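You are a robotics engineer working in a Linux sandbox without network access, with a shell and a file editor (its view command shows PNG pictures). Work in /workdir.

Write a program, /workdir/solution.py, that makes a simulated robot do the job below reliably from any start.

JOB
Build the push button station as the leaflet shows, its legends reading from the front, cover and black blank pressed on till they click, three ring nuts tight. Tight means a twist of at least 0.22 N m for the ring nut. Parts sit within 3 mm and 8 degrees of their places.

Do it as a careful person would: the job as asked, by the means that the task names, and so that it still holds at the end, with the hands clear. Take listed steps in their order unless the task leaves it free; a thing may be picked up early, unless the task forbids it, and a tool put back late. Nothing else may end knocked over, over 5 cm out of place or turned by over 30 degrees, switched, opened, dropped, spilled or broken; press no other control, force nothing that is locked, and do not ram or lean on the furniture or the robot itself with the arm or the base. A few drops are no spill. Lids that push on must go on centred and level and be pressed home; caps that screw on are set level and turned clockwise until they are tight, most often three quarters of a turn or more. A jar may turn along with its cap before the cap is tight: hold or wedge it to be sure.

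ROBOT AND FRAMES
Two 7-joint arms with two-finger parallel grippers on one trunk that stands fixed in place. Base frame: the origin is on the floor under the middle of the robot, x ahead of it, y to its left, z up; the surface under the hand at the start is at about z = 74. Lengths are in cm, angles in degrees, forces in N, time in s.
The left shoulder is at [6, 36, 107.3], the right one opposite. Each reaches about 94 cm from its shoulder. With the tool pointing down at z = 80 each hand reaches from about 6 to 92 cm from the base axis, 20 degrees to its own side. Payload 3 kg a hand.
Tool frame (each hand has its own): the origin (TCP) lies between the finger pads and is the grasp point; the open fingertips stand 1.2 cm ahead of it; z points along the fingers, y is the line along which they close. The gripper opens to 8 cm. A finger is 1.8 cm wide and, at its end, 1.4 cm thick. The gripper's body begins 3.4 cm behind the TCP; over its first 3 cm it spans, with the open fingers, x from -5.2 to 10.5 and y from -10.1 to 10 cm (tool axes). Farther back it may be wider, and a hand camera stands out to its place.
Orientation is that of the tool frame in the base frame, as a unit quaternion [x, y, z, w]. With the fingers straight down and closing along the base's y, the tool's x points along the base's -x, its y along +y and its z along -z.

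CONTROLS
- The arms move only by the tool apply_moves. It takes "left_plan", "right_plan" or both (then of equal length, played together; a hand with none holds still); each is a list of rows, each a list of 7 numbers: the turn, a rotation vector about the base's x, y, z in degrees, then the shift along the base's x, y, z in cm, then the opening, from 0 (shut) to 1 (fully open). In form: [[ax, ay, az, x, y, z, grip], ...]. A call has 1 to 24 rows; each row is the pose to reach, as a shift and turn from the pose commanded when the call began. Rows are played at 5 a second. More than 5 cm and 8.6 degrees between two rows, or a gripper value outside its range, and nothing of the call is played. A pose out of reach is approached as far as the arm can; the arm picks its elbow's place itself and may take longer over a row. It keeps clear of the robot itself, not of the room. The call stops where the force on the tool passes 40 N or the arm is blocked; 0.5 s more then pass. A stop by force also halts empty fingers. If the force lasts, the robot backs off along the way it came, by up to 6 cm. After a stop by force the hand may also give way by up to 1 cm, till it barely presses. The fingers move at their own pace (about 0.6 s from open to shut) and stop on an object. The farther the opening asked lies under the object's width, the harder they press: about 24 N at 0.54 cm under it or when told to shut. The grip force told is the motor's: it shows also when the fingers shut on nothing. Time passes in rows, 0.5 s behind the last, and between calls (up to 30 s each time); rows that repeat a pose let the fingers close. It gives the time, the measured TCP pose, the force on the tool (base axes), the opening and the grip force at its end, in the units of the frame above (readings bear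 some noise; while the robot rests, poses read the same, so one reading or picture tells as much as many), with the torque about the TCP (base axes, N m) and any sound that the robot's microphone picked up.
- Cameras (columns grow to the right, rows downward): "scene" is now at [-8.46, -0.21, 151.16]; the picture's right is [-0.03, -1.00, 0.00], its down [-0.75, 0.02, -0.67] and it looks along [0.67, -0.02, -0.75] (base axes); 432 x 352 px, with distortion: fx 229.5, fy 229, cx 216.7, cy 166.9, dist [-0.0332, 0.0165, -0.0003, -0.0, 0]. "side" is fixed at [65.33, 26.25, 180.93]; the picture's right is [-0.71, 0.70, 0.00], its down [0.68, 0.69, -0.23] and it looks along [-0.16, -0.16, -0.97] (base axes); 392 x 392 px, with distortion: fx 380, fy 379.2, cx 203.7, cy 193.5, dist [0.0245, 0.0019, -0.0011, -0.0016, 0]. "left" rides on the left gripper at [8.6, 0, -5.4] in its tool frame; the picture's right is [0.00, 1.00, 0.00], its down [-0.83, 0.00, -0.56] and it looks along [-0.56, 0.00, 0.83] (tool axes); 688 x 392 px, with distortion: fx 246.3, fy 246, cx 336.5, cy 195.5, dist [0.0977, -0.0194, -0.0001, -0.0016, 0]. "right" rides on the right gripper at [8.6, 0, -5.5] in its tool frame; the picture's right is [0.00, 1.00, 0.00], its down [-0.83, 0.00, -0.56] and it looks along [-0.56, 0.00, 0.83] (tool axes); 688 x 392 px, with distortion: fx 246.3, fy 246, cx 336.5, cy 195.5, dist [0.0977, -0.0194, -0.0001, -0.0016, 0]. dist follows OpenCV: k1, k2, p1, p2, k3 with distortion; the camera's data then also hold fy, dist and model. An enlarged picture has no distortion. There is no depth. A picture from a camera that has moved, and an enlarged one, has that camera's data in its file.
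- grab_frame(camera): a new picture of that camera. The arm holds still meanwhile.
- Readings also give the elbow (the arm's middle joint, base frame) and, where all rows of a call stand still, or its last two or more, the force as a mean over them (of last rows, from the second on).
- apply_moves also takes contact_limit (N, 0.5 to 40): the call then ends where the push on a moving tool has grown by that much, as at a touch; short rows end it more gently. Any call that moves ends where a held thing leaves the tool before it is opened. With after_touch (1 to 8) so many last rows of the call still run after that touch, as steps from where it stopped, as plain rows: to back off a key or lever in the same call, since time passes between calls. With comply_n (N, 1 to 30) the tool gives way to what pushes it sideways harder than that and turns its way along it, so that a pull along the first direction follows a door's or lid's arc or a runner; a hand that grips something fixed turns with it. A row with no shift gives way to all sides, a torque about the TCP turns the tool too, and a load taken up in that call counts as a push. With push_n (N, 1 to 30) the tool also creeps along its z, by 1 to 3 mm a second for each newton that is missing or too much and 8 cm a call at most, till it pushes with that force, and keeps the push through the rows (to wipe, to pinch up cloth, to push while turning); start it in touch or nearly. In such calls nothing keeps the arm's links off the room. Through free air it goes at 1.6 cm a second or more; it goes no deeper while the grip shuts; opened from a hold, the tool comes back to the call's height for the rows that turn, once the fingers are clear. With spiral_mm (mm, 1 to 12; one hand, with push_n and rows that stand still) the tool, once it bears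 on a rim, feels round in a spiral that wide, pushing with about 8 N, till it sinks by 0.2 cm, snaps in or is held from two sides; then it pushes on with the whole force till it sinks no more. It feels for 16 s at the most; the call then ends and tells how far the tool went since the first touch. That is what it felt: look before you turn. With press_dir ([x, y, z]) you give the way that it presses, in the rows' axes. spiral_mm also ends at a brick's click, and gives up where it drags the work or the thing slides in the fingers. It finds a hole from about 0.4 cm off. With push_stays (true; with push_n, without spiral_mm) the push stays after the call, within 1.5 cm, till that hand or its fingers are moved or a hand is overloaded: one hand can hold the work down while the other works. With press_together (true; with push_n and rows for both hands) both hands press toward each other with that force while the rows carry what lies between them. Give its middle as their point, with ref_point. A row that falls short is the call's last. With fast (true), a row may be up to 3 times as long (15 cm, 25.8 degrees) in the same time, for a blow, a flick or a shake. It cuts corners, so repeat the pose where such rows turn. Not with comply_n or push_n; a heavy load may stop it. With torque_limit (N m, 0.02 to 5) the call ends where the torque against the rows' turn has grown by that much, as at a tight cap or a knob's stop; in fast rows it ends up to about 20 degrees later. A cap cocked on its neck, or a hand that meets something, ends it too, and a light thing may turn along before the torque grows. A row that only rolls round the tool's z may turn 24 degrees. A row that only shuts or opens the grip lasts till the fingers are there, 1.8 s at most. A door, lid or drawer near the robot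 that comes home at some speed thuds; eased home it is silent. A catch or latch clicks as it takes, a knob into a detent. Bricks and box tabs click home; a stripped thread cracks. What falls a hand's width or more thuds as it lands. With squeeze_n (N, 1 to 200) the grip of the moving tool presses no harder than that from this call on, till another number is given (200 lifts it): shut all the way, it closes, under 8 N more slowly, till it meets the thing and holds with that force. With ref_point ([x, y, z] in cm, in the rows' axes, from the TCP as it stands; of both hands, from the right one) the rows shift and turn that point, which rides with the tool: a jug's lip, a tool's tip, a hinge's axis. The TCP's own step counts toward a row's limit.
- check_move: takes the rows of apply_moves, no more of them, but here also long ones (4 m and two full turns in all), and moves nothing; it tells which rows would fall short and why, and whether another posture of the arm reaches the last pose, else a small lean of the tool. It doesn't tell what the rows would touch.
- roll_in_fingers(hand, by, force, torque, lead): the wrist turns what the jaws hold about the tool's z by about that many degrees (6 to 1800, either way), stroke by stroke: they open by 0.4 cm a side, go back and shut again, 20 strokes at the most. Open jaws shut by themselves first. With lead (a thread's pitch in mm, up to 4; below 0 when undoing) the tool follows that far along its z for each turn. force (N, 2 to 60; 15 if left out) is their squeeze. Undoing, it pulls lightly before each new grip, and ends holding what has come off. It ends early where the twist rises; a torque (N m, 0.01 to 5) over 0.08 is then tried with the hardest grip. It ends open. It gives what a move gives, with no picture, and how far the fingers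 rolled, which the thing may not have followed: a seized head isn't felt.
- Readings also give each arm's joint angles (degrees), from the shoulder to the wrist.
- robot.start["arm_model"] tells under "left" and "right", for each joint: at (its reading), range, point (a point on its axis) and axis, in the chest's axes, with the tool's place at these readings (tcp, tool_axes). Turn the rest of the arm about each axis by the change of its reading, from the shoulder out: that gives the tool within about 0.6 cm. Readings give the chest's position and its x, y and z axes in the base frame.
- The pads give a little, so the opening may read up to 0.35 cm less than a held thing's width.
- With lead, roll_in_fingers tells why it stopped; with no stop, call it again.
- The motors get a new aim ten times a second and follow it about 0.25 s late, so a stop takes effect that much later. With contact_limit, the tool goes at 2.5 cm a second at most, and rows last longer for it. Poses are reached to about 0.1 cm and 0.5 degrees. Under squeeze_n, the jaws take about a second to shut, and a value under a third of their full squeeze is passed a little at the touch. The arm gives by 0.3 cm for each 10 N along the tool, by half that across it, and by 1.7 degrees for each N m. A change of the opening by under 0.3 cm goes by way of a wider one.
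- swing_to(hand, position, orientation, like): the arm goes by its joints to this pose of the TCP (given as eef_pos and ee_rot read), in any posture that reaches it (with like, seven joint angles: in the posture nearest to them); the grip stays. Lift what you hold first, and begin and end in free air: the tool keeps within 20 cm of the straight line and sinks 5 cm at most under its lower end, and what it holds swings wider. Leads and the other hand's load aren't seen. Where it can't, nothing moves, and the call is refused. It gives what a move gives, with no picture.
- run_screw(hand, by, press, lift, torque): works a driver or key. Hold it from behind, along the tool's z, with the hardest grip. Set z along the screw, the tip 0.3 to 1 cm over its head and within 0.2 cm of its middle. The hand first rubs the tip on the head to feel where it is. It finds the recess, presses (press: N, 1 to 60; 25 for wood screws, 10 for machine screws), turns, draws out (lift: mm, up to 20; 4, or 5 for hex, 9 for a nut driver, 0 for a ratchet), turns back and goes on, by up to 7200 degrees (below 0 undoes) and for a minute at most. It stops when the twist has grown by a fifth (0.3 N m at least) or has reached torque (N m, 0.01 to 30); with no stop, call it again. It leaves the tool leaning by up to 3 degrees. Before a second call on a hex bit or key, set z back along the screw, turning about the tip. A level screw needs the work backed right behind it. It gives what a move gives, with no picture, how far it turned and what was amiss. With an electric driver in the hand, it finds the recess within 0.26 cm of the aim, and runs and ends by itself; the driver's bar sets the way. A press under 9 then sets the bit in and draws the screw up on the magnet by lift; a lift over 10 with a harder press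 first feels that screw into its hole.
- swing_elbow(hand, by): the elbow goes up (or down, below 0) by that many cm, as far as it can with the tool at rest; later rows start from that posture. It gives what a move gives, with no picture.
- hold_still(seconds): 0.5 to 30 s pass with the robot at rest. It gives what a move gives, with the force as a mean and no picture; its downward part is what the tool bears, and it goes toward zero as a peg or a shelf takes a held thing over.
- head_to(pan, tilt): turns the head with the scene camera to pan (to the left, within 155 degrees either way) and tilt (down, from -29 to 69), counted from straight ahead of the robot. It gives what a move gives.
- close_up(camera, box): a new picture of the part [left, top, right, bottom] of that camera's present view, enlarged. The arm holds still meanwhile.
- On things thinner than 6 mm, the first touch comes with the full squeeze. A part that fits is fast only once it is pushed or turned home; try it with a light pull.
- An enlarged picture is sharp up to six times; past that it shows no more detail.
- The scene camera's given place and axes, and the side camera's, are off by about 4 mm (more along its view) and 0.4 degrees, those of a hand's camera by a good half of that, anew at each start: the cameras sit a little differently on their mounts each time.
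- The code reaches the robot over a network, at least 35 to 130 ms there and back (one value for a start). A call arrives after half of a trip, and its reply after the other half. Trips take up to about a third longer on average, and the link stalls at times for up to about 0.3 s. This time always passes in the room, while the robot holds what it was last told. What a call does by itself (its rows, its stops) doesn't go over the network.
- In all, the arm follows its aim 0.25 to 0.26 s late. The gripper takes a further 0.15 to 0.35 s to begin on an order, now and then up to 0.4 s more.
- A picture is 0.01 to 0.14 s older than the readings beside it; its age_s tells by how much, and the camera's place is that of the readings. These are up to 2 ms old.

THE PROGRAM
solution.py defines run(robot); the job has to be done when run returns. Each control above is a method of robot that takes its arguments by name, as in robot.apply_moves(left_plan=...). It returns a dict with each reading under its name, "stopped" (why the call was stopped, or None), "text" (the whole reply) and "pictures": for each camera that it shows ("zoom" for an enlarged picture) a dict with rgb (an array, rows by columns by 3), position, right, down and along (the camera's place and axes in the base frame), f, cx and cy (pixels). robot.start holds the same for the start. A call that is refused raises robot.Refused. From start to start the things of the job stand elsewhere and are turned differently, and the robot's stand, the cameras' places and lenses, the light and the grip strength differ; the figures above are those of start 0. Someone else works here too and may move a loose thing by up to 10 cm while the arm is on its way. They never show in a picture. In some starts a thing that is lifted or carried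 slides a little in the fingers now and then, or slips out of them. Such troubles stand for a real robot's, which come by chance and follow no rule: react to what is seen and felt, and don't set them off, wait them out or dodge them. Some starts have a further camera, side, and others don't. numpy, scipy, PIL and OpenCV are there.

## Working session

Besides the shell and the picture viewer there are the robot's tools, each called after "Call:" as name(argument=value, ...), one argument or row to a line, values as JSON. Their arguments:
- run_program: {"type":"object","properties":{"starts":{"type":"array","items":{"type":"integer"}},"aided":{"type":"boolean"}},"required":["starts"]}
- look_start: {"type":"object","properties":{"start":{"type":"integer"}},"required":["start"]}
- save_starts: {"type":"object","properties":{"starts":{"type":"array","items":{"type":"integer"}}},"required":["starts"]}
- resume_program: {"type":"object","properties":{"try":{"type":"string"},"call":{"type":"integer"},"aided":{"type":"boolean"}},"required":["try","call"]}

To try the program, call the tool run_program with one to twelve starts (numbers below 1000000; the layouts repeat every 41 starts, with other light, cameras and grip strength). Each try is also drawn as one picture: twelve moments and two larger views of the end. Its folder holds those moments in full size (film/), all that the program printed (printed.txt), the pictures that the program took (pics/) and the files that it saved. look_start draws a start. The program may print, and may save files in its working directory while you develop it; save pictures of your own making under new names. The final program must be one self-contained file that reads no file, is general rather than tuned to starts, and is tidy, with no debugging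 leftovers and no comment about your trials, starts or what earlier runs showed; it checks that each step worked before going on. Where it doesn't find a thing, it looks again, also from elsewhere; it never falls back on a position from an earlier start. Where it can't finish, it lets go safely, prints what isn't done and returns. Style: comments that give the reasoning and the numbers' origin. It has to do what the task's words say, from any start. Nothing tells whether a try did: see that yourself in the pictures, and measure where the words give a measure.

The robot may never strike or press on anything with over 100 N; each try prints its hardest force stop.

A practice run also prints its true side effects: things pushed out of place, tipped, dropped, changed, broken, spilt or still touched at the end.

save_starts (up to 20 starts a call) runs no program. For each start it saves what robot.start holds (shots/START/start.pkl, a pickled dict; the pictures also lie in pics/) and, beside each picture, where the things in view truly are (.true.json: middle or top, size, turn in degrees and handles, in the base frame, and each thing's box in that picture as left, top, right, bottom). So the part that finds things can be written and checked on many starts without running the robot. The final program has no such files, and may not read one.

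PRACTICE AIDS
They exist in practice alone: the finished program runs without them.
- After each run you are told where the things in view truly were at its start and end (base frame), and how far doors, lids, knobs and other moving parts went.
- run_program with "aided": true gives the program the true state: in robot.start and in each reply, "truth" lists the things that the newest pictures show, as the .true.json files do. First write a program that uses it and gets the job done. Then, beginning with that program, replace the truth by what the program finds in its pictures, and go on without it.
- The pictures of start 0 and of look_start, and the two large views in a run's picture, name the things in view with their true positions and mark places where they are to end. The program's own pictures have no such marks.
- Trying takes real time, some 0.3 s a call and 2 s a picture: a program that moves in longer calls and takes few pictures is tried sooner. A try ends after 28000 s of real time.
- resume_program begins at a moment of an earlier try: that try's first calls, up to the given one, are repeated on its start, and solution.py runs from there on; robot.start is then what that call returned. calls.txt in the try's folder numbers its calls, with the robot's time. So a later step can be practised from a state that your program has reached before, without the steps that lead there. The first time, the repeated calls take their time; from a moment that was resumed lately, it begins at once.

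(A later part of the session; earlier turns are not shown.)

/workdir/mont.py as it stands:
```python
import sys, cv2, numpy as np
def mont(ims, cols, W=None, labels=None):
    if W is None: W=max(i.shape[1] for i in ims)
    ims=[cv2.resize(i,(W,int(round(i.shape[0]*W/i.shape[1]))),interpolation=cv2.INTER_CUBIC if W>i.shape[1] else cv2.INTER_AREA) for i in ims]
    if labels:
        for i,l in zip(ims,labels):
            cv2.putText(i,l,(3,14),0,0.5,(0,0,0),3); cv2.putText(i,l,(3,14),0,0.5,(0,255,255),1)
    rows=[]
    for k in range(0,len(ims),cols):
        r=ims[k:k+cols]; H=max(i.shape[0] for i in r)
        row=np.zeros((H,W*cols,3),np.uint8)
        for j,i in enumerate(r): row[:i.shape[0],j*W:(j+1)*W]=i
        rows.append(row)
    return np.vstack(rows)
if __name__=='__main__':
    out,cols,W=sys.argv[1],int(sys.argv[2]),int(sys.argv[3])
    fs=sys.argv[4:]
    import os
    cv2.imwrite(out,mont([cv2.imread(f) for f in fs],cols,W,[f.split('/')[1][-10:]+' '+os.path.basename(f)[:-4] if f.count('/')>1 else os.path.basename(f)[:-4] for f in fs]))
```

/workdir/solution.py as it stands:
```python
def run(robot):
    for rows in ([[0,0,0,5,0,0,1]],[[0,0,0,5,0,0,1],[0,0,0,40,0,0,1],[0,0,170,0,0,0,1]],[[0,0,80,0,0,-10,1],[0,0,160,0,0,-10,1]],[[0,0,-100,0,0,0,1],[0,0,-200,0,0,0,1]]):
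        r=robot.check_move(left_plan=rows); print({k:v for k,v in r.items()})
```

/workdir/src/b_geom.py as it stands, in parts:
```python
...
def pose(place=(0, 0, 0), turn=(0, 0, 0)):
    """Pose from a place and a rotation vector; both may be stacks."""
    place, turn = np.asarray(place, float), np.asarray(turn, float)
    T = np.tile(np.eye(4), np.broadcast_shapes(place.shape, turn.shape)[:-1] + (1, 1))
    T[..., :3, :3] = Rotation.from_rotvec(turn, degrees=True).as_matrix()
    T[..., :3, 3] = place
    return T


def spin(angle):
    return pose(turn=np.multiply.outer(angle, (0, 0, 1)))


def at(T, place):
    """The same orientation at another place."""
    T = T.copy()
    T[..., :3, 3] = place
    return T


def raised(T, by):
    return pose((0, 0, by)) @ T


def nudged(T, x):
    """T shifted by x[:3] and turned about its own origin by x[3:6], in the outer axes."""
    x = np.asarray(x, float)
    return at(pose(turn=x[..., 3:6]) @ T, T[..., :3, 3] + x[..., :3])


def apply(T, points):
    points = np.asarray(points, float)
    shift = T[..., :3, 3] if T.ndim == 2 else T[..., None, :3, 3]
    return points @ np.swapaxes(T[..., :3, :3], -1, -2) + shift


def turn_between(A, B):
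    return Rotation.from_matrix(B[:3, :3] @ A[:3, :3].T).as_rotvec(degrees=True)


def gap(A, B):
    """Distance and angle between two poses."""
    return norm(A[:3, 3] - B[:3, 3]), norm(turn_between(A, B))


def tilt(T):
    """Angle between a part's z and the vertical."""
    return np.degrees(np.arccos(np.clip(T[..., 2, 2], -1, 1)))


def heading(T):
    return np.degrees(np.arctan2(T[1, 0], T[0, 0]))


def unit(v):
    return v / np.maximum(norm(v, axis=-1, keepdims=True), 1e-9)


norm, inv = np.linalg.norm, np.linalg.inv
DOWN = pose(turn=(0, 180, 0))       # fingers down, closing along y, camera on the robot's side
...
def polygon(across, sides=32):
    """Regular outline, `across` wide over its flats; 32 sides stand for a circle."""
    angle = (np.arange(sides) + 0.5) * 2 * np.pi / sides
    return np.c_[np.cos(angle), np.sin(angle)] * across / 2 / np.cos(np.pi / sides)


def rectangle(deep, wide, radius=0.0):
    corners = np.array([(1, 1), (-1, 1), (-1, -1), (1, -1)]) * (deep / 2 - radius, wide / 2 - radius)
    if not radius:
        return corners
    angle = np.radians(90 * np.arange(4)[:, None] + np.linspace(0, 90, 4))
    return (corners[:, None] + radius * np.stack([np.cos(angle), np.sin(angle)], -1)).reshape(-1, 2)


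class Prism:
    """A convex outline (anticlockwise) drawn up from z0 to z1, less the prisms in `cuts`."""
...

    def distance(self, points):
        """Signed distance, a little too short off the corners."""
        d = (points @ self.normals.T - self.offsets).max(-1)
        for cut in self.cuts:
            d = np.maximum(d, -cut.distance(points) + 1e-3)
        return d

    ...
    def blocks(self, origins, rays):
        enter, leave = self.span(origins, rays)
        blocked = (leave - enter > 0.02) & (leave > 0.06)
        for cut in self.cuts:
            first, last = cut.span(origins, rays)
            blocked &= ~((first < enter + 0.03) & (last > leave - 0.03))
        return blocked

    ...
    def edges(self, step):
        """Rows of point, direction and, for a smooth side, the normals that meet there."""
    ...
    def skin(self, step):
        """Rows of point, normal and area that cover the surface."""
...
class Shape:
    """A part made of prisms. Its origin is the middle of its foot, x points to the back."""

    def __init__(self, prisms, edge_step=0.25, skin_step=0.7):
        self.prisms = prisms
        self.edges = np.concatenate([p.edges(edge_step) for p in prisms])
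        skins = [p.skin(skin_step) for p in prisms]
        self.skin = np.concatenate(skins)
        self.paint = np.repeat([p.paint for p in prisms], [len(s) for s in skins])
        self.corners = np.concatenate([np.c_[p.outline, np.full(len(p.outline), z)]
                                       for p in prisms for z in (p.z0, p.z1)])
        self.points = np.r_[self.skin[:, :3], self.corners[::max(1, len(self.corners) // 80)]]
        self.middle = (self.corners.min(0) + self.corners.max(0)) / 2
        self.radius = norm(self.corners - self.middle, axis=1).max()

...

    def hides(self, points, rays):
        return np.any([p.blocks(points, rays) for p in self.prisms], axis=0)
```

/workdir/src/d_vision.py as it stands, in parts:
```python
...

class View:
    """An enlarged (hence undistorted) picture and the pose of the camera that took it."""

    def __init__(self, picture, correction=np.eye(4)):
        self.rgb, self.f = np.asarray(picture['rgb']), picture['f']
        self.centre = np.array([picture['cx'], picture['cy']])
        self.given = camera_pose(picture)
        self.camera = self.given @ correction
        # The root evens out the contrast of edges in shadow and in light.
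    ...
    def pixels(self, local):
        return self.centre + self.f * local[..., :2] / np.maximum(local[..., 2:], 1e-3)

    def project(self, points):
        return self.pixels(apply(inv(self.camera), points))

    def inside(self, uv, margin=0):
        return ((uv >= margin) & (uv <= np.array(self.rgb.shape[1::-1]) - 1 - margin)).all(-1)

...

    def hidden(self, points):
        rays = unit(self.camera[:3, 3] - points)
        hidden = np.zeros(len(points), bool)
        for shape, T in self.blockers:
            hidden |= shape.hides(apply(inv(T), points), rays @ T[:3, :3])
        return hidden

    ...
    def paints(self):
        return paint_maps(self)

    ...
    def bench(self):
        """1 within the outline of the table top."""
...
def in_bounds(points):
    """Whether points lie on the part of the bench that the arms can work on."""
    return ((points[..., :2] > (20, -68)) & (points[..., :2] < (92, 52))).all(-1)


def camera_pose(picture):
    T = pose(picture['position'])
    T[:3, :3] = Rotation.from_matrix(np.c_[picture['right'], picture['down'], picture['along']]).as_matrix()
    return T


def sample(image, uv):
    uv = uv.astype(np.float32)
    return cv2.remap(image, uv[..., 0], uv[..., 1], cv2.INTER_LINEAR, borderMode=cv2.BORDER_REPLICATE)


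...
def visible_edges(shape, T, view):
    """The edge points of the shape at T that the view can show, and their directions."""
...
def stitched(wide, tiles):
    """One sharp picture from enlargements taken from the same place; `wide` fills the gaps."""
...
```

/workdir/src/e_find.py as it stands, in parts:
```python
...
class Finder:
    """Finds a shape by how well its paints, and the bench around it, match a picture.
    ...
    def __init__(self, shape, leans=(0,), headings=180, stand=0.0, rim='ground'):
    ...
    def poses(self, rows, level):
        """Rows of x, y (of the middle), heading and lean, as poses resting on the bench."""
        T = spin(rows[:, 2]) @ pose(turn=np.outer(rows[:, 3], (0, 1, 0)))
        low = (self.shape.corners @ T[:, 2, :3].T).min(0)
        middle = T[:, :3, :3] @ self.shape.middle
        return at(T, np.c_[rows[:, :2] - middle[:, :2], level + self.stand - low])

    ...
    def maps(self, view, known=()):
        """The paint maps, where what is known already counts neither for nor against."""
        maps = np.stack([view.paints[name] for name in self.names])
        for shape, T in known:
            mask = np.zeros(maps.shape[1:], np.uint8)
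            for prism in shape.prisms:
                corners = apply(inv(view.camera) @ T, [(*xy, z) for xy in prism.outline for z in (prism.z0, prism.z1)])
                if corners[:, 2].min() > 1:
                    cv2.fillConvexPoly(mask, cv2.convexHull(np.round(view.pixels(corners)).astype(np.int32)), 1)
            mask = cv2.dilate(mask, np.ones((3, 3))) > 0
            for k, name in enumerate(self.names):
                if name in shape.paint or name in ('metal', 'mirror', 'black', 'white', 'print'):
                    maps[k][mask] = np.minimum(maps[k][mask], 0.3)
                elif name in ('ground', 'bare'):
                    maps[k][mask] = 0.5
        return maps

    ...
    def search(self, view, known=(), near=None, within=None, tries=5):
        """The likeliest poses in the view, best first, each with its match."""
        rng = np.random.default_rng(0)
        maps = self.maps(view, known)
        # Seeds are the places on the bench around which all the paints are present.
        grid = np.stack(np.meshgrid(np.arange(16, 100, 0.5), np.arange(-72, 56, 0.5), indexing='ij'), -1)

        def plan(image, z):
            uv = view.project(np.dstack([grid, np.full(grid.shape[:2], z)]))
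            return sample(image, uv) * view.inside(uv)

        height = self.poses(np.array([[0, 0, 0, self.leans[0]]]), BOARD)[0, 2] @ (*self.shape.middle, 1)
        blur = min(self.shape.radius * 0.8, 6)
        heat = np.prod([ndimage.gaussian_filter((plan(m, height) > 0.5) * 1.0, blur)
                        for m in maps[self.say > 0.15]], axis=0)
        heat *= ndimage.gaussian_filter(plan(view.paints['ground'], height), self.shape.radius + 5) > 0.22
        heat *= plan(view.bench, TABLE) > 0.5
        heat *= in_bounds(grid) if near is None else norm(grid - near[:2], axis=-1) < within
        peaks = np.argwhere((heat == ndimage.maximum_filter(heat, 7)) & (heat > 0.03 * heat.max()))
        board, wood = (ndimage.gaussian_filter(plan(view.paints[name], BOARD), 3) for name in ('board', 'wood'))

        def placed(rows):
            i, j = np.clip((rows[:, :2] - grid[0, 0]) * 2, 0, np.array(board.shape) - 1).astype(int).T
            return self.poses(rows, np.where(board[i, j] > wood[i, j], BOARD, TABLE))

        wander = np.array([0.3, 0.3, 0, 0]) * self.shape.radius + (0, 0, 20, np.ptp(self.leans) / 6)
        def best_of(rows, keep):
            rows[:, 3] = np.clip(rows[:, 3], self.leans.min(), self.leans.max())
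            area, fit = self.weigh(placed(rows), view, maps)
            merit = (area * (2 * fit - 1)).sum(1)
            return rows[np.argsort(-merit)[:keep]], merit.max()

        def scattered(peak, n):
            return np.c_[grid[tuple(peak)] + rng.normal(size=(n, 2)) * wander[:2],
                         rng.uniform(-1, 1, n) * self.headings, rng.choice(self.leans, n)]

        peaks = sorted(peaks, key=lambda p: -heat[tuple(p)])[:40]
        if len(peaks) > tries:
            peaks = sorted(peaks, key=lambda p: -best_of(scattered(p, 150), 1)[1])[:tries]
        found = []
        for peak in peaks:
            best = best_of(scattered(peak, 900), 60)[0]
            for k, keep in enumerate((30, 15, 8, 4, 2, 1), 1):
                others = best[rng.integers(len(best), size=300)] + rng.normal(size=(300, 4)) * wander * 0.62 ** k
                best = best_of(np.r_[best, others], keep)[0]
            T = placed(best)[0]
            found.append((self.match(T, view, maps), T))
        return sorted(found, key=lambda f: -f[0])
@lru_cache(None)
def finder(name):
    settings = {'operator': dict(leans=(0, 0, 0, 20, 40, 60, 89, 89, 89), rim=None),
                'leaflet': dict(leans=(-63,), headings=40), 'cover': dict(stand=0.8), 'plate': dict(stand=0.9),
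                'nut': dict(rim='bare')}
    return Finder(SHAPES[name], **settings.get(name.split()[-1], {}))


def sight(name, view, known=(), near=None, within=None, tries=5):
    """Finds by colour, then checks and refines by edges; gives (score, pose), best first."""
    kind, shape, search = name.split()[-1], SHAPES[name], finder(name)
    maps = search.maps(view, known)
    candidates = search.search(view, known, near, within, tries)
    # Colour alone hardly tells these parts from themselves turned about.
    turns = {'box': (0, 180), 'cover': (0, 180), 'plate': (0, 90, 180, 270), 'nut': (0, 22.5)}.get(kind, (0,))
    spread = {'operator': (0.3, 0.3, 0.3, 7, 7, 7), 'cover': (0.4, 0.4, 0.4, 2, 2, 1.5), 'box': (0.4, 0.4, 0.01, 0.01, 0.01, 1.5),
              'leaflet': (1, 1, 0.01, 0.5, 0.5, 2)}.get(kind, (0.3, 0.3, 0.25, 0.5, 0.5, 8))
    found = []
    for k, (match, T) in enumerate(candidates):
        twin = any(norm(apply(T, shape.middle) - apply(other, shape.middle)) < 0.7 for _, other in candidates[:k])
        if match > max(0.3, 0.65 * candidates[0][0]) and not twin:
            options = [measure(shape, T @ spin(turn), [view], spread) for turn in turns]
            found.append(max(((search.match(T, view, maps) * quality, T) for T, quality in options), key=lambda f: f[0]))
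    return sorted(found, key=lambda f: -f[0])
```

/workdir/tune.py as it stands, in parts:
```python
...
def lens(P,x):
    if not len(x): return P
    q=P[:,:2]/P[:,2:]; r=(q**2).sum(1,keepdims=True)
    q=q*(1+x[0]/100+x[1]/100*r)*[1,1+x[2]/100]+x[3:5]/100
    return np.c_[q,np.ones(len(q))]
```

View /workdir/tmp/m.png

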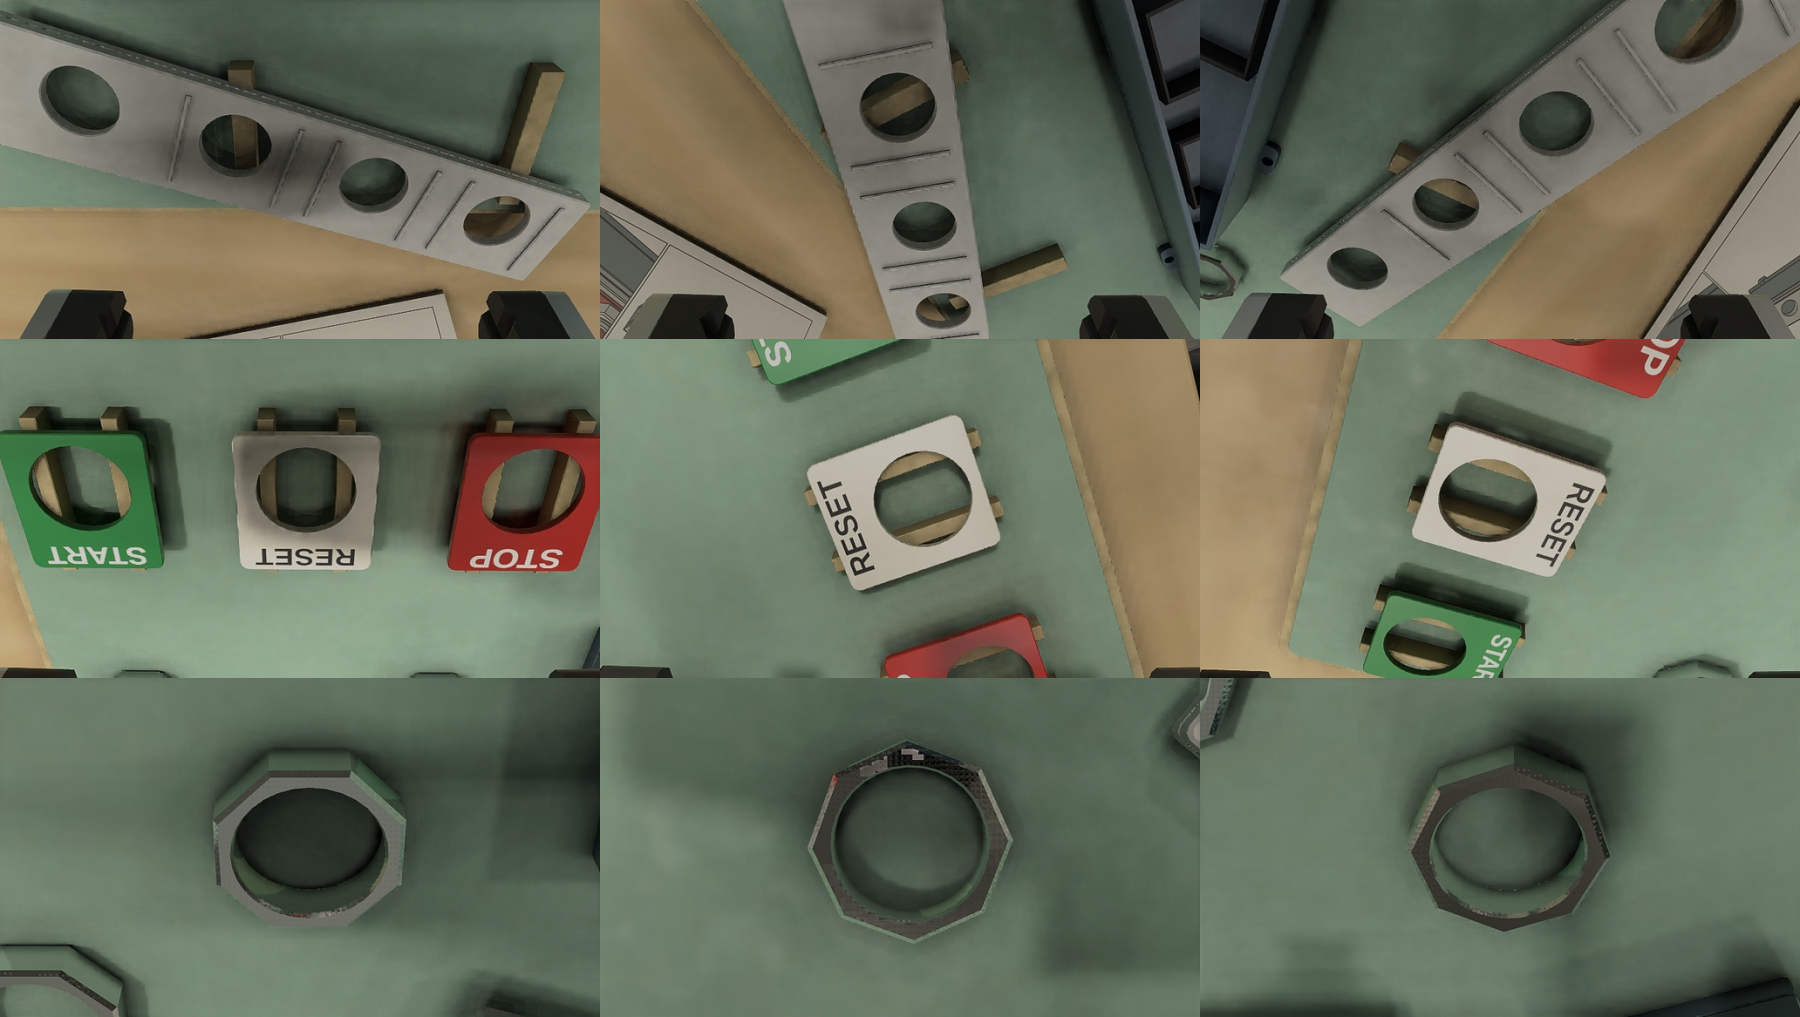

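```bash
cd /workdir; mkdir -p old; cp -r src old/src_v0; mv exp*.py old/ 2>/dev/null; cp dev.py old/dev_v0.py
python3 - <<'E'
import re
p='/workdir/src/b_geom.py'; s=open(p).read()
s=s.replace('''def unit(v):''','''def wrapped(angle):
    return (angle + 180) % 360 - 180


def upright(T):
    """T turned about its origin, by the shortest way, till its z points up."""
    return nudged(T, (0, 0, 0, *unit(np.cross(T[:3, 2], (0, 0, 1))) * tilt(T)))


def unit(v):''')
s=s.replace('''    def distance(self, points):
        """Signed distance, a little too short off the corners."""''','''    def shifted(self, by):
        return Prism(self.outline + by[:2], self.z0 + by[2], self.z1 + by[2], self.paint,
                     [cut.shifted(by) for cut in self.cuts], self.rims)

    def distance(self, points):
        """Signed distance, a little too short off the corners."""''')
s=s.replace('''    def __init__(self, prisms, edge_step=0.25, skin_step=0.7):
        self.prisms = prisms
''','''    def __init__(self, kind, prisms, edge_step=0.2, skin_step=0.7):
        self.kind, self.prisms = kind, prisms
''')
s=s.replace('''    def hides(self, points, rays):
        return np.any([p.blocks(points, rays) for p in self.prisms], axis=0)
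''','''    def hides(self, points, rays):
        along = np.maximum(((self.middle - points) * rays).sum(1), 0)
        hidden = norm(points + along[:, None] * rays - self.middle, axis=1) < self.radius
        hidden[hidden] = np.any([p.blocks(points[hidden], rays[hidden]) for p in self.prisms], axis=0)
        return hidden
''')
open(p,'w').write(s)

p='/workdir/src/e_find.py'; s=open(p).read()
s=s.replace('''def finder(name):''','''def finder(shape):''').replace("return Finder(SHAPES[name], **settings.get(name.split()[-1], {}))","return Finder(shape, **settings.get(shape.kind, {}))")
s=s.replace("def sight(name, view","def sight(shape, view").replace("kind, shape, search = name.split()[-1], SHAPES[name], finder(name)","kind, search = shape.kind, finder(shape)")
s=s.replace('''        if len(peaks) > tries:
            peaks = sorted(peaks, key=lambda p: -best_of(scattered(p, 150), 1)[1])[:tries]
''','''        if len(peaks) > tries:
            peaks = peaks[:2] + sorted(peaks[2:], key=lambda p: -best_of(scattered(p, 200), 1)[1])[:tries - 2]
''')
open(p,'w').write(s)
E
cat > src/c_parts.py <<'E'

# ---------------------------------------------------------------- the kit
# Sizes were measured in close pictures of the parts and with the fingers.

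TABLE, BOARD = 74.0, 74.9                       # heights of the table and of the kit board on it
COLOURS = ('white', 'green', 'red')             # the leaflet's order, from the gland end
HOLES = [(-0.4, y) for y in (9.78, 3.26, -3.26, -9.78)]     # the last is the blank's
TOP, FOOT = (False, True), (True, False)        # which rim of a prism shows as an edge


def operator_shape(colour):
    """Contact block, coloured band, flange, threaded barrel, bezel and cap."""
    return Shape('operator', [
        Prism(rectangle(3.52, 3.52), 0, 2.1, 'black'), Prism(rectangle(3.38, 3.38, 0.3), 2.1, 3.21, colour),
        Prism(rectangle(3.77, 3.77, 0.3), 3.21, 3.64, 'metal'), Prism(polygon(2.98), 3.64, 5.82, 'metal'),
        Prism(polygon(2.83), 5.82, 6.04, 'metal', rims=TOP), Prism(polygon(2.4), 6.04, 6.64, colour),
        Prism(polygon(2.2), 6.64, 6.8, colour, rims=TOP)])


def plate_shape(colour):
    """The hole lies toward the front, the legend behind it."""
    hole = Prism(polygon(3.12) + (-0.6, 0), 0, 0.28)
    return Shape('plate', [Prism(rectangle(5.11, 4.4, 0.3), 0, 0.28, colour, [hole])], skin_step=0.5)


BOX = Shape('box', [Prism(rectangle(5.54, 26.98), -0.05, 3.8, 'blue', [Prism(rectangle(5.08, 26.3), 0.64, 3.8)]),
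                    Prism(rectangle(2.2, 1.9) + (0, 14.45), 0.9, 3.1, 'gold', rims=(False, False))]
            + [Prism(rectangle(4.26, 4.26) + hole, 0.64, 1.71, 'blue',
                     [Prism(rectangle(3.78, 3.78) + hole, 0.64, 1.71, rims=FOOT)]) for hole in HOLES[:3]], 0.4, 1.2)
COVER = Shape('cover', [Prism(rectangle(5.59, 27), 0.49, 1.45, 'white',
                              [Prism(polygon(3.12) + hole, 0.49, 1.45, rims=TOP) for hole in HOLES])], 0.4, 1.0)
NUT = Shape('nut', [Prism(polygon(3.8, 8), 0, 0.88, 'mirror', [Prism(polygon(3.1), 0, 0.88, rims=FOOT)]),
                    Prism(polygon(3.61, 8), 0.88, 1, 'mirror', [Prism(polygon(3.1), 0.88, 1, rims=TOP)], TOP)],
            0.15, 0.4)
BLANK = Shape('blank', [Prism(polygon(2.98), 0, 0.72, 'black'), Prism(polygon(3.8), 0.72, 1.52, 'black'),
                        Prism(polygon(3.5), 1.52, 1.72, 'black', rims=TOP)])
LEAFLET = Shape('leaflet', [Prism(rectangle(29.7, 42), 0, 0.1, 'print')], 0.8, 1.5)

# The parts in the leaflet's order: name, shape and seat in the box's frame.
STATIONS = list(zip(COLOURS, HOLES))
STEPS = ([(c + ' operator', operator_shape(c), (x, y, 0.62)) for c, (x, y) in STATIONS]
         + [('cover', COVER, (0, 0, 3.4))]
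         + [(c + ' plate', plate_shape(c), (x + 0.6, y, 4.87)) for c, (x, y) in STATIONS]
         + [(c + ' nut', NUT, (x, y, 5.15)) for c, (x, y) in STATIONS]
         + [('blank', BLANK, (*HOLES[3], 4.13))])
SHAPES = {'leaflet': LEAFLET, 'box': BOX, **{name: shape for name, shape, _ in STEPS}}
SEATS = {name: pose(seat) for name, _, seat in STEPS}

# width: between the fingers. turns: in how many ways it fits its seat. Heights over the seat:
# hover, where the camera sees past the part; entry, where the close fit begins; stop, how far
# it goes down in the fingers.
Handling = namedtuple('Handling', 'width turns hover entry stop')
HANDLING = {'operator': Handling(2.98, 4, 6.0, 1.1, 0.0), 'cover': Handling(5.59, 1, 7.0, 2.3, 0.0),
            'plate': Handling(4.4, 1, 5.5, 1.8, 0.45), 'nut': Handling(3.8, 8, 5.3, 1.5, 0.45),
            'blank': Handling(3.8, 12, 4.0, 0.75, 0.0)}


def grasps(kind):
    """Tool poses in the part's frame, each with a price."""
    if kind == 'operator':
        # By the barrel, the corner of the fingertip 0.25 cm over the flange. Only a slanted
        # grasp can stand a lying operator up.
        return [(spin(turn) @ pose((0, 0, 3.89 + 1.2 * np.cos(a) + 0.9 * abs(np.sin(a))), (0, np.degrees(a), 0)) @ DOWN,
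                 4 * abs(a) + 0.5 * (turn % 90 > 0))
                for turn in range(0, 360, 30) for a in np.radians([0, 15, -15, 30, -30, 45, -45, 55, -55, 70, -70])]
    # The fingertips stay over the underside of cover, nut and blank's head. They reach past
    # a plate, unless it lies flat on the bench.
    heights, turns = {'cover': ((1.8,), (90, 270)), 'plate': ((0.75, 1.22), (0, 180)),
                      'nut': ((1.38,), range(0, 360, 45)), 'blank': ((2.1,), range(0, 360, 30))}[kind]
    return [(pose((0, 0, z), (0, 0, turn)) @ DOWN, 5 * k) for k, z in enumerate(heights) for turn in turns]


@lru_cache(None)
def station_shape(built):
    """The box with the named parts in their seats."""
    prisms = [prism.shifted(SEATS[name][:3, 3]) for name in built for prism in SHAPES[name].prisms]
    return Shape('box', BOX.prisms + prisms, 0.4, 1.2) if built else BOX


@lru_cache(None)
def fingers(opening):
    """The two fingers in the tool frame: 1.8 wide, 1.4 thick at the end, stouter behind it."""
    return Shape('hand', [Prism(rectangle(wide, thick) + (0, side * (opening / 2 + inset + thick / 2)), z0, z1)
                          for side in (1, -1)
                          for wide, thick, inset, z0, z1 in ((1.8, 1.4, 0, -0.9, 1.2), (2, 2.2, 0.2, -3.4, -0.9))], 2, 2)


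# The gripper's body, its camera and the wrist, in the tool frame.
HAND = Shape('hand', [Prism(rectangle(10.4, 20.2, 3), -11, -3.4), Prism(rectangle(5.5, 6) + (7.75, 0), -11, -3.4),
                      Prism(polygon(11, 12), -14, -11), Prism(polygon(16, 12), -28, -14)], 3, 3)
E
cat > src/a_head.py <<'E'
"""Builds the push button station: operators, cover, legend plates, ring nuts, blank.

Every part is described as a few prisms. The same description serves to find
the part by its colours, to measure its pose by its edges (on the bench and in
the fingers) and to keep the hand clear of it. Lengths are in cm, angles in
degrees, forces in N, torques in N m; a pose is a 4 x 4 matrix.
"""
from collections import namedtuple
from functools import cached_property, lru_cache

import cv2
import numpy as np
from scipy import ndimage
from scipy.spatial.transform import Rotation

E
grep -h "go \|grip\|rows\|exact" runs/008_start2/log.txt | cut -c1-260 | sed -n 1,60p
```

```text
go [59.8 -8.  89.1] left t 67.1 [59.73, -7.77, 89.19] [-0.706, 0.708, 0.0, -0.002] F [-0.3, 0.0, -0.6] T [0.01, -0.01, 0.03] w 7.98 0.2 stop None {}
exact3 [59.8 -8.  80.1] left t 70.4 [59.81, -8.04, 80.15] [0.708, -0.706, 0.0, 0.001] F [0.1, 0.1, -0.2] T [-0.02, -0.01, -0.01] w 7.98 0.0 stop None {}
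go [59.8 -8.  77.1] left t 72.2 [59.81, -7.97, 76.99] [0.708, -0.706, 0.0, 0.001] F [1.3, -0.3, -0.1] T [-0.01, 0.0, 0.02] w 7.98 0.1 stop None {}
grip left t 74.1 [59.8, -7.97, 76.99] [0.708, -0.706, 0.0, 0.001] F [1.2, 0.0, 0.2] T [0.02, 0.07, -0.03] w 5.58 20.1 stop None {}
go [59.8 -8.  87.1] left t 75.3 [59.77, -8.06, 87.26] [0.708, -0.706, 0.0, 0.001] F [-0.2, -0.2, -2.5] T [-0.01, 0.02, 0.0] w 5.58 20.0 stop None {}
go [48.  -8.  87.1] left t 76.5 [48.18, -8.1, 86.95] [0.708, -0.706, 0.0, -0.004] F [0.0, -0.2, -2.7] T [-0.01, 0.05, -0.01] w 5.58 19.9 stop None {}
exact4 [48.  -8.  84.1] left t 80.6 [47.99, -7.99, 84.07] [-0.706, 0.708, 0.002, -0.001] F [-0.1, 0.4, -2.6] T [0.02, 0.01, 0.02] w 5.58 20.3 stop None {}
go [48.  -8.  79.6] left t 84.5 [48.03, -7.96, 79.94] [-0.707, 0.708, 0.001, -0.001] F [0.8, 0.3, -1.2] T [-0.07, -0.04, 0.03] w 5.58 19.8 stop stopped in row 15 (left hand): the force on the tool changed by as much as was asked; the commanded pose now lies on
grip left t 95.6 [48.04, -8.0, 79.89] [-0.706, 0.708, 0.004, -0.007] F [0.6, -0.1, -0.6] T [-0.01, 0.0, -0.01] w 8.0 0.0 stop None {}
go [48.  -8.  92.1] left t 96.7 [48.0, -7.9, 90.86] [-0.706, 0.708, -0.002, 0.007] F [-0.4, 1.1, 0.5] T [0.0, 0.07, -0.01] w 8.0 0.1 stop None {}
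```

```bash
cd /workdir; cat > src/f_arm.py <<'E'

# ---------------------------------------------------------------- arms

class Setback(Exception):
    """A step did not work out: the hand is freed, and the part is looked for and tried again."""


class Blocked(Setback):
    """A move through what should be free air did not get there."""


class Dropped(Setback):
    """The part has left the fingers."""


def yaw_and_lean(T):
    """A tool's orientation as a turn about the vertical and the lean (a rotation vector) after it."""
    lean = unit(np.cross((0, 0, -1), T[:3, 2])) * tilt(T @ DOWN)
    return heading(pose(turn=-lean) @ T @ DOWN), lean


def backed(T, by):
    """The tool's pose drawn back along its fingers."""
    return T @ pose((0, 0, -by))


class Arm:
    def __init__(self, robot, side):
        self.robot, self.side, self.reading = robot, side, robot.start
        self.sign = 1 if side == 'left' else -1
        self.shoulder = np.add(robot.start['chest position'], robot.start['arm_model'][side]['point'][0])
        self.rest = at(DOWN, self.shoulder + (23, 27 * self.sign, -2))      # out of the head camera's view
        self.opening = 8.0
        self.held, self.in_hand = None, None        # the part's name, and its pose in the tool frame
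        self.heard = []
        self.lens = robot.start['pictures'][side]
        self.mount = inv(self.tool) @ camera_pose(self.lens)
        self.correction = np.eye(4)                 # how the camera really sits on its mount

    @property
    def tool(self):
        return pose(self.reading[self.side + '_eef_pos'],
                    Rotation.from_quat(self.reading[self.side + '_ee_rot']).as_rotvec(degrees=True))

    @property
    def width(self):
        return self.reading[self.side + '_gripper_width']

    @property
    def twist(self):
        return self.reading[self.side + '_ft_torque'][2]

    def wrist(self, T):
        """The middle of the wrist: by the arm's model 20.7 cm behind the TCP, 8.8 cm toward the shoulder."""
        behind = backed(T, 20.7)[:3, 3]
        inward = unit((self.shoulder - behind) * (1, 1, 0))
        return behind + 8.8 * pose(turn=yaw_and_lean(T)[1])[:3, :3] @ inward

    def stretch(self, T):
        """From shoulder to wrist; the arm is straight at 71 cm."""
        return norm(self.wrist(T) - self.shoulder)

    def mid_yaw(self, T):
        """The yaw at which the last joint is in the middle of its range of 328 degrees."""
        x, y, _ = backed(T, 20.7)[:3, 3] - self.shoulder
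        return np.degrees(np.arctan2(y, x)) - 45 * self.sign

    def roll(self, T):
        return wrapped(yaw_and_lean(T)[0] - self.mid_yaw(T))

    def route(self, *poses, step=4.5, turn=8.0):
        """Rows from the first pose through the others, turning the way that the last joint can."""
        keys = [np.r_[T[:3, 3], yaw_and_lean(T)[1], self.mid_yaw(T) + self.roll(T)] for T in poses]
        path = []
        for a, b in zip(keys, keys[1:]):
            d = b - a
            rows = int(np.ceil(max(norm(d[:3]) / step, (norm(d[3:6]) + abs(d[6])) / turn) - 1e-3))
            path += [pose(k[:3], k[3:6]) @ spin(k[6]) @ DOWN for k in np.linspace(a, b, rows + 1)[1:]]
        return path or [poses[-1]]

    def plan(self, path):
        tool = self.tool
        return {self.side + '_plan': [[*map(float, turn_between(tool, T)), *map(float, T[:3, 3] - tool[:3, 3]),
                                       self.opening / 8] for T in path]}

    def can_follow(self, *poses):
        rows = self.route(self.tool, *poses, step=60, turn=80)
        try:
            return self.side + ' hand would fall short' not in self.robot.check_move(**self.plan(rows))
        except self.robot.Refused:
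            return False

    def play(self, path, **options):
        """One call; true if it ran to its end."""
        self.reading = self.robot.apply_moves(**self.plan(path), **options)
        self.heard.append(str(self.reading.get('heard', '')))
        if self.held and self.width < HANDLING[SHAPES[self.held].kind].width - 0.8:
            raise Dropped(f'the {self.held} slipped out of the fingers')
        return not self.reading['stopped']

    def follow(self, path, **options):
        return all(self.play(path[k:k + 22], **options) for k in range(0, len(path), 22))

    def move(self, *poses, step=4.5):
        """A move through free air. Its last rows stand still, so that a picture after it is true."""
        path = self.route(self.tool, *poses, step=step)
        self.follow(path + path[-1:] * 2)
        distance, angle = gap(self.tool, poses[-1])
        if distance > 1.2 or angle > 5:
            raise Blocked(f'the {self.side} arm stopped {distance:.1f} cm and {angle:.0f} degrees short')

    def settle(self, goal, within=0.04):
        """Rows count from the pose last commanded, so asking again for what is missing takes up the error."""
        for _ in range(5):
            distance, angle = gap(self.tool, goal)
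            if distance < within and angle < 10 * within:
                break
            self.play(self.route(self.tool, goal) + [goal])

    def feel(self, goal, step, limit):
        """Goes toward the goal till it meets something; gives the distance that is left."""
        self.follow(self.route(self.tool, goal, step=step), contact_limit=limit)
        return (goal[:3, 3] - self.tool[:3, 3]) @ self.tool[:3, 2]

    def open(self, opening):
        self.held, self.opening = None, min(opening, 8.0)
        self.play([self.tool])

    def shut(self):
        self.opening = 0.0
        self.play([self.tool])

    def picture(self, points=None):
        """An undistorted picture of the whole view or, enlarged, of the part that holds these points."""
        size = np.array(self.lens['rgb'].shape[1::-1])
        middle, half = size / 2, size / 2
        if points is not None:
            local = apply(inv(self.tool @ self.mount), points)
            uv = (self.lens['cx'], self.lens['cy']) + self.lens['f'] * local[:, :2] / np.maximum(local[:, 2:], 1)
            half = half * np.clip(((np.ptp(uv, axis=0) + 50) / size).max(), 0.3, 1)
            middle = np.clip((uv.min(0) + uv.max(0)) / 2, half, size - half)
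        reply = self.robot.close_up(camera=self.side, box=[float(v) for v in (*(middle - half), *(middle + half))])
        view = View(reply['pictures']['zoom'], self.correction)
        view.tool = view.given @ inv(self.mount)
        view.hand = [(fingers(round(self.width, 1)), view.tool)]
        return view
E
```

```text
(no output)
```

```bash
cd /workdir; python3 - <<'E'
p='/workdir/src/b_geom.py'; s=open(p).read()
s=s.replace("T[..., :3, :3] = Rotation.from_rotvec(turn, degrees=True).as_matrix()","T[..., :3, :3] = Rotation.from_rotvec(turn.reshape(-1, 3), degrees=True).as_matrix().reshape(*turn.shape, 3)")
s=s.replace("return np.degrees(np.arctan2(T[1, 0], T[0, 0]))","return np.degrees(np.arctan2(T[..., 1, 0], T[..., 0, 0]))")
s=s.replace("self.points = np.r_[self.skin[:, :3], self.corners[::max(1, len(self.corners) // 80)]]","self.points = np.r_[self.skin[:, :3], self.edges[::len(self.edges) // 200 + 1, :3]]")
s=s.replace('''    def distance(self, points):
        return np.min([p.distance(points) for p in self.prisms], axis=0)
''','''    def distance(self, points):
        return np.min([p.distance(points) for p in self.prisms], axis=0)

    def lowest(self, T):
        return apply(T, self.corners)[..., 2].min(-1)
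''')
open(p,'w').write(s)

p='/workdir/src/f_arm.py'; s=open(p).read()
s=s.replace("lean = unit(np.cross((0, 0, -1), T[:3, 2])) * tilt(T @ DOWN)","lean = unit(np.cross((0, 0, -1), T[..., :3, 2])) * tilt(T @ DOWN)[..., None]")
a=s.index('    def wrist(self, T):'); b=s.index('    def route(self')
s=s[:a]+'''    def wrist(self, T):
        """The middle of the wrist: by the arm's model 20.7 cm behind the TCP, 8.8 cm toward the shoulder."""
        behind = backed(T, 20.7)[..., :3, 3]
        inward = unit((self.shoulder - behind) * (1, 1, 0))
        return behind + 8.8 * (pose(turn=yaw_and_lean(T)[1])[..., :3, :3] @ inward[..., None])[..., 0]

    def mid_yaw(self, T):
        """The yaw at which the last joint is in the middle of its range, 164 degrees from each end."""
        out = backed(T, 20.7)[..., :3, 3] - self.shoulder
        return np.degrees(np.arctan2(out[..., 1], out[..., 0])) - 45 * self.sign

    def roll(self, T):
        return wrapped(yaw_and_lean(T)[0] - self.mid_yaw(T))

    def effort(self, T):
        """How awkward these poses are. The arm is straight at 71 cm from shoulder to wrist."""
        stretch, roll = norm(self.wrist(T) - self.shoulder, axis=-1), abs(self.roll(T))
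        effort = np.maximum(abs(stretch - 47) - 15, 0) / 3 + (roll / 100) ** 3 + tilt(T @ DOWN) / 12
        return np.where((stretch > 70.5) | (stretch < 22) | (roll > 162), np.inf, effort)

'''+s[b:]
open(p,'w').write(s)

p='/workdir/src/c_parts.py'; s=open(p).read()
a=s.index('def grasps(kind):'); b=s.index('@lru_cache(None)\ndef station_shape')
s=s[:a]+'''def grasps(kind):
    """Tool poses in the part's frame, and a price for each."""
    if kind == 'operator':
        # By the barrel, the fingertip's corner 0.25 cm over the flange. A slanted grasp gains
        # reach, and stands a lying operator up.
        turn, slant = np.reshape(np.meshgrid(range(0, 360, 30), (0, 15, -15, 30, -30, 45, -45, 55, -55, 70, -70)), (2, -1))
        height = 3.89 + 1.2 * np.cos(np.radians(slant)) + 0.9 * abs(np.sin(np.radians(slant)))
        price = abs(slant) / 15 + 0.5 * (turn % 90 > 0)
    else:
        # The fingertips stay over the underside of cover, nut and blank's head. They reach
        # past a plate, unless it lies flat on the bench.
        turns, heights = {'cover': ((90, 270), 1.8), 'plate': ((0, 180), (0.75, 1.24)),
                          'nut': (range(0, 360, 45), 1.38), 'blank': (range(0, 360, 30), 2.1)}[kind]
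        turn, height = np.reshape(np.meshgrid(turns, heights), (2, -1))
        slant, price = 0 * turn, 10 * (height - height.min())
    return spin(turn) @ pose(np.outer(height, (0, 0, 1)), np.outer(slant, (0, 1, 0))) @ DOWN, price


'''+s[b:]
open(p,'w').write(s)

p='/workdir/src/e_find.py'; s=open(p).read()
a=s.index("        grid = np.stack(np.meshgrid(np.arange(16, 100"); b=s.index("        height = self.poses(")
s=s[:a]+"        grid, plan = PLAN, view.plan\n"+s[b:]
open(p,'w').write(s)
p='/workdir/src/d_vision.py'; s=open(p).read()
s=s.replace('''class View:''','''PLAN = np.stack(np.meshgrid(np.arange(16, 100, 0.5), np.arange(-72, 56, 0.5), indexing='ij'), -1)     # the bench from above


def on_plan(image, points):
    """The values of a map laid out like PLAN at these points."""
    cells = np.clip((points[..., :2] - PLAN[0, 0]) * 2 + 0.5, 0, np.array(image.shape) - 1).astype(int)
    return image[cells[..., 0], cells[..., 1]]


class View:''')
s=s.replace('''    def hidden(self, points):''','''    def plan(self, image, z):
        """A map of this picture as seen from above, were all that it shows at the height z."""
        uv = self.project(np.dstack([PLAN, np.full(PLAN.shape[:2], z)]))
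        return sample(image, uv) * self.inside(uv)

    def covered(self, things):
        """The pixels that these (shape, pose) take up."""
        mask = np.zeros(self.rgb.shape[:2], np.uint8)
        for shape, T in things:
            for prism in shape.prisms:
                corners = apply(inv(self.camera) @ T, [(*xy, z) for xy in prism.outline for z in (prism.z0, prism.z1)])
                if corners[:, 2].min() > 1:
                    cv2.fillConvexPoly(mask, cv2.convexHull(np.round(self.pixels(corners)).astype(np.int32)), 1)
        return cv2.dilate(mask, np.ones((3, 3))) > 0

    def hidden(self, points):''')
open(p,'w').write(s)
p='/workdir/src/e_find.py'; s=open(p).read()
a=s.index("            mask = np.zeros(maps.shape[1:], np.uint8)"); b=s.index("            for k, name in enumerate(self.names):")
s=s[:a]+"            mask = view.covered([(shape, T)])\n"+s[b:]
s=s.replace('''            i, j = np.clip((rows[:, :2] - grid[0, 0]) * 2, 0, np.array(board.shape) - 1).astype(int).T
            return self.poses(rows, np.where(board[i, j] > wood[i, j], BOARD, TABLE))''','''            return self.poses(rows, np.where(on_plan(board > wood, rows), BOARD, TABLE))''')
s=s.replace("        grid, plan = PLAN, view.plan\n","").replace("plan(m, height)","view.plan(m, height)").replace("(plan(view.","(view.plan(view.").replace("*= plan(view","*= view.plan(view")
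s=s.replace("in_bounds(grid) if near is None else norm(grid - ","in_bounds(PLAN) if near is None else norm(PLAN - ").replace("grid[tuple(peak)]","PLAN[tuple(peak)]")
open(p,'w').write(s)
E
cat > src/g_cell.py <<'E'

# ---------------------------------------------------------------- what stands where

SEEN = 0.22         # least score of a sighting, and least share of its edges that a part shows
OVER_ALL = 84.0     # 2 cm over a standing operator, wherever someone may have put it


def best_fit(shape, T, views, likely, possible, axes=np.eye(4)):
    """Measures with the narrow spread; the wide one has to fit clearly better to be believed."""
    narrow = measure(shape, likely[0], views, likely[1], axes)
    wide = measure(shape, T, views, possible, axes)
    return wide if wide[1] > 1.1 * narrow[1] else narrow


class Cell:
    """Keeps the places of all things up to date, and the hands clear of them."""

    def __init__(self, robot):
        self.robot = robot
        self.arms = [Arm(robot, side) for side in ('left', 'right')]
        self.places = {}                    # poses of the leaflet, the box and the loose parts
        self.built = ()                     # names of the parts in their seats
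        self.clutter = np.zeros((0, 3))     # points on large things that are no part of the kit
        self.vacant = None                  # plan of the bare board
        self.head_error = np.zeros(3)       # by how much the head camera misplaces things

    def seat(self, name):
        return self.places['box'] @ SEATS[name]

    def things(self, *but):
        """(shape, pose) of all that is known and in no hand."""
        poses = {**self.places, **{name: self.seat(name) for name in self.built}}
        return [(SHAPES[name], T) for name, T in poses.items() if name not in (*but, *(arm.held for arm in self.arms))]

    def obstacles(self, *but):
        return np.concatenate([np.zeros((0, 3))] + [apply(T, shape.points) for shape, T in self.things(*but)])

    # ------------------------------------------------------------ keeping clear

    def clearance(self, arm, T, opening, points, floor=BOARD):
        """The least gap between the hand at T and the points or the bench."""
        local = apply(inv(T), points)
        near = np.r_[local[(abs(local - (0, 0, -12)) < (15, 15, 20)).all(1)], [(0, 0, 99)]]
        wrist = arm.wrist(T)
        body = min(HAND.distance(near).min(), HAND.lowest(T) - BOARD,
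                   min(norm(points - wrist, axis=1).min(initial=99), wrist[2] - BOARD) - 7)
        tips = fingers(round(opening, 1))
        return min(body - 0.3, tips.distance(near).min(), 5 * (tips.lowest(T) - floor) + 0.3)

    def crowding(self, arm, T, opening, points, floor=BOARD):
        """A price for working at T. The clutter's size is a guess, so it forbids nothing."""
        room = self.clearance(arm, T, opening, points, floor)
        if room < 0.05:
            return np.inf
        return 4 * max(1.2 - room, 0) + 3 * np.clip(1 - self.clearance(arm, T, opening, self.clutter, 0), 0, 4)

    def travel(self, arm, goal):
        """Up, across and down, as low as is safe, so that a part that slips doesn't fall far."""
        for other in self.arms:
            if other is not arm and goal is not arm.rest:
                self.park(other)
        start, points = arm.tool, np.r_[self.obstacles(), self.clutter]
        load = [(SHAPES[arm.held], arm.in_hand)] if arm.held else []

        def room(T):
            carried = [shape.distance(apply(inv(T @ grip), points)).min(initial=99) for shape, grip in load]
            return min([self.clearance(arm, T, max(arm.opening, arm.width), points, 0)] + carried)

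        def over(T, rise, back):
            low = min(shape.lowest(T @ grip) for shape, grip in load + [(HAND, np.eye(4)), (fingers(8), np.eye(4))])
            inward = unit((arm.shoulder - T[:3, 3]) * (1, 1, 0))
            return pose(back * inward + (0, 0, max(OVER_ALL + rise - low, 0))) @ T

        enough, ways = min(2, room(start), room(goal)) - 0.1, []
        for rise, back in sorted(((r, b) for r in range(0, 22, 3) for b in (0, 7, 14)), key=sum):
            via = over(start, rise, back), over(goal, rise, back)
            path = arm.route(start, *via, goal, step=2.5, turn=12)
            ways.append((min(map(room, path)), via))
            if ways[-1][0] > enough:
                break
        arm.move(*max(ways, key=lambda way: way[0])[1], goal)

    def park(self, arm):
        if gap(arm.tool, arm.rest)[0] > 5:
            self.travel(arm, arm.rest)

    # ------------------------------------------------------------ the head camera

    def head_view(self):
        """The bench, put together from three enlargements, with both arms out of the way."""
        for arm in self.arms:
            self.park(arm)
        self.robot.head_to(pan=-3, tilt=52)
        self.robot.hold_still(seconds=0.5)
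        size = np.array(self.robot.start['pictures']['scene']['rgb'].shape[1::-1])

        def enlarged(low, high):
            return self.robot.close_up(camera='scene', box=[float(v) for v in (*low, *high)])['pictures']['zoom']

        wide, tiles = enlarged((0, 0), size), []
        for y in (30, -8, -46):
            uv = View(wide).project([(50, y, BOARD), (50, y - 30, BOARD)])
            half = size / size[0] * norm(uv[1] - uv[0])
            middle = np.clip(uv[0], half, size - half)
            tiles.append(enlarged(middle - half, middle + half))
        view = View(stitched(wide, tiles))
        view.camera = pose(-self.head_error) @ view.camera
        return view

    def survey(self):
        """Looks for all that has no known place, large things first: what is found masks the rest."""
        view = self.head_view()
        for name in sorted(SHAPES, key=lambda name: -SHAPES[name].radius):
            if name not in (*self.places, *self.built):
                shape = station_shape(self.built) if name == 'box' else SHAPES[name]
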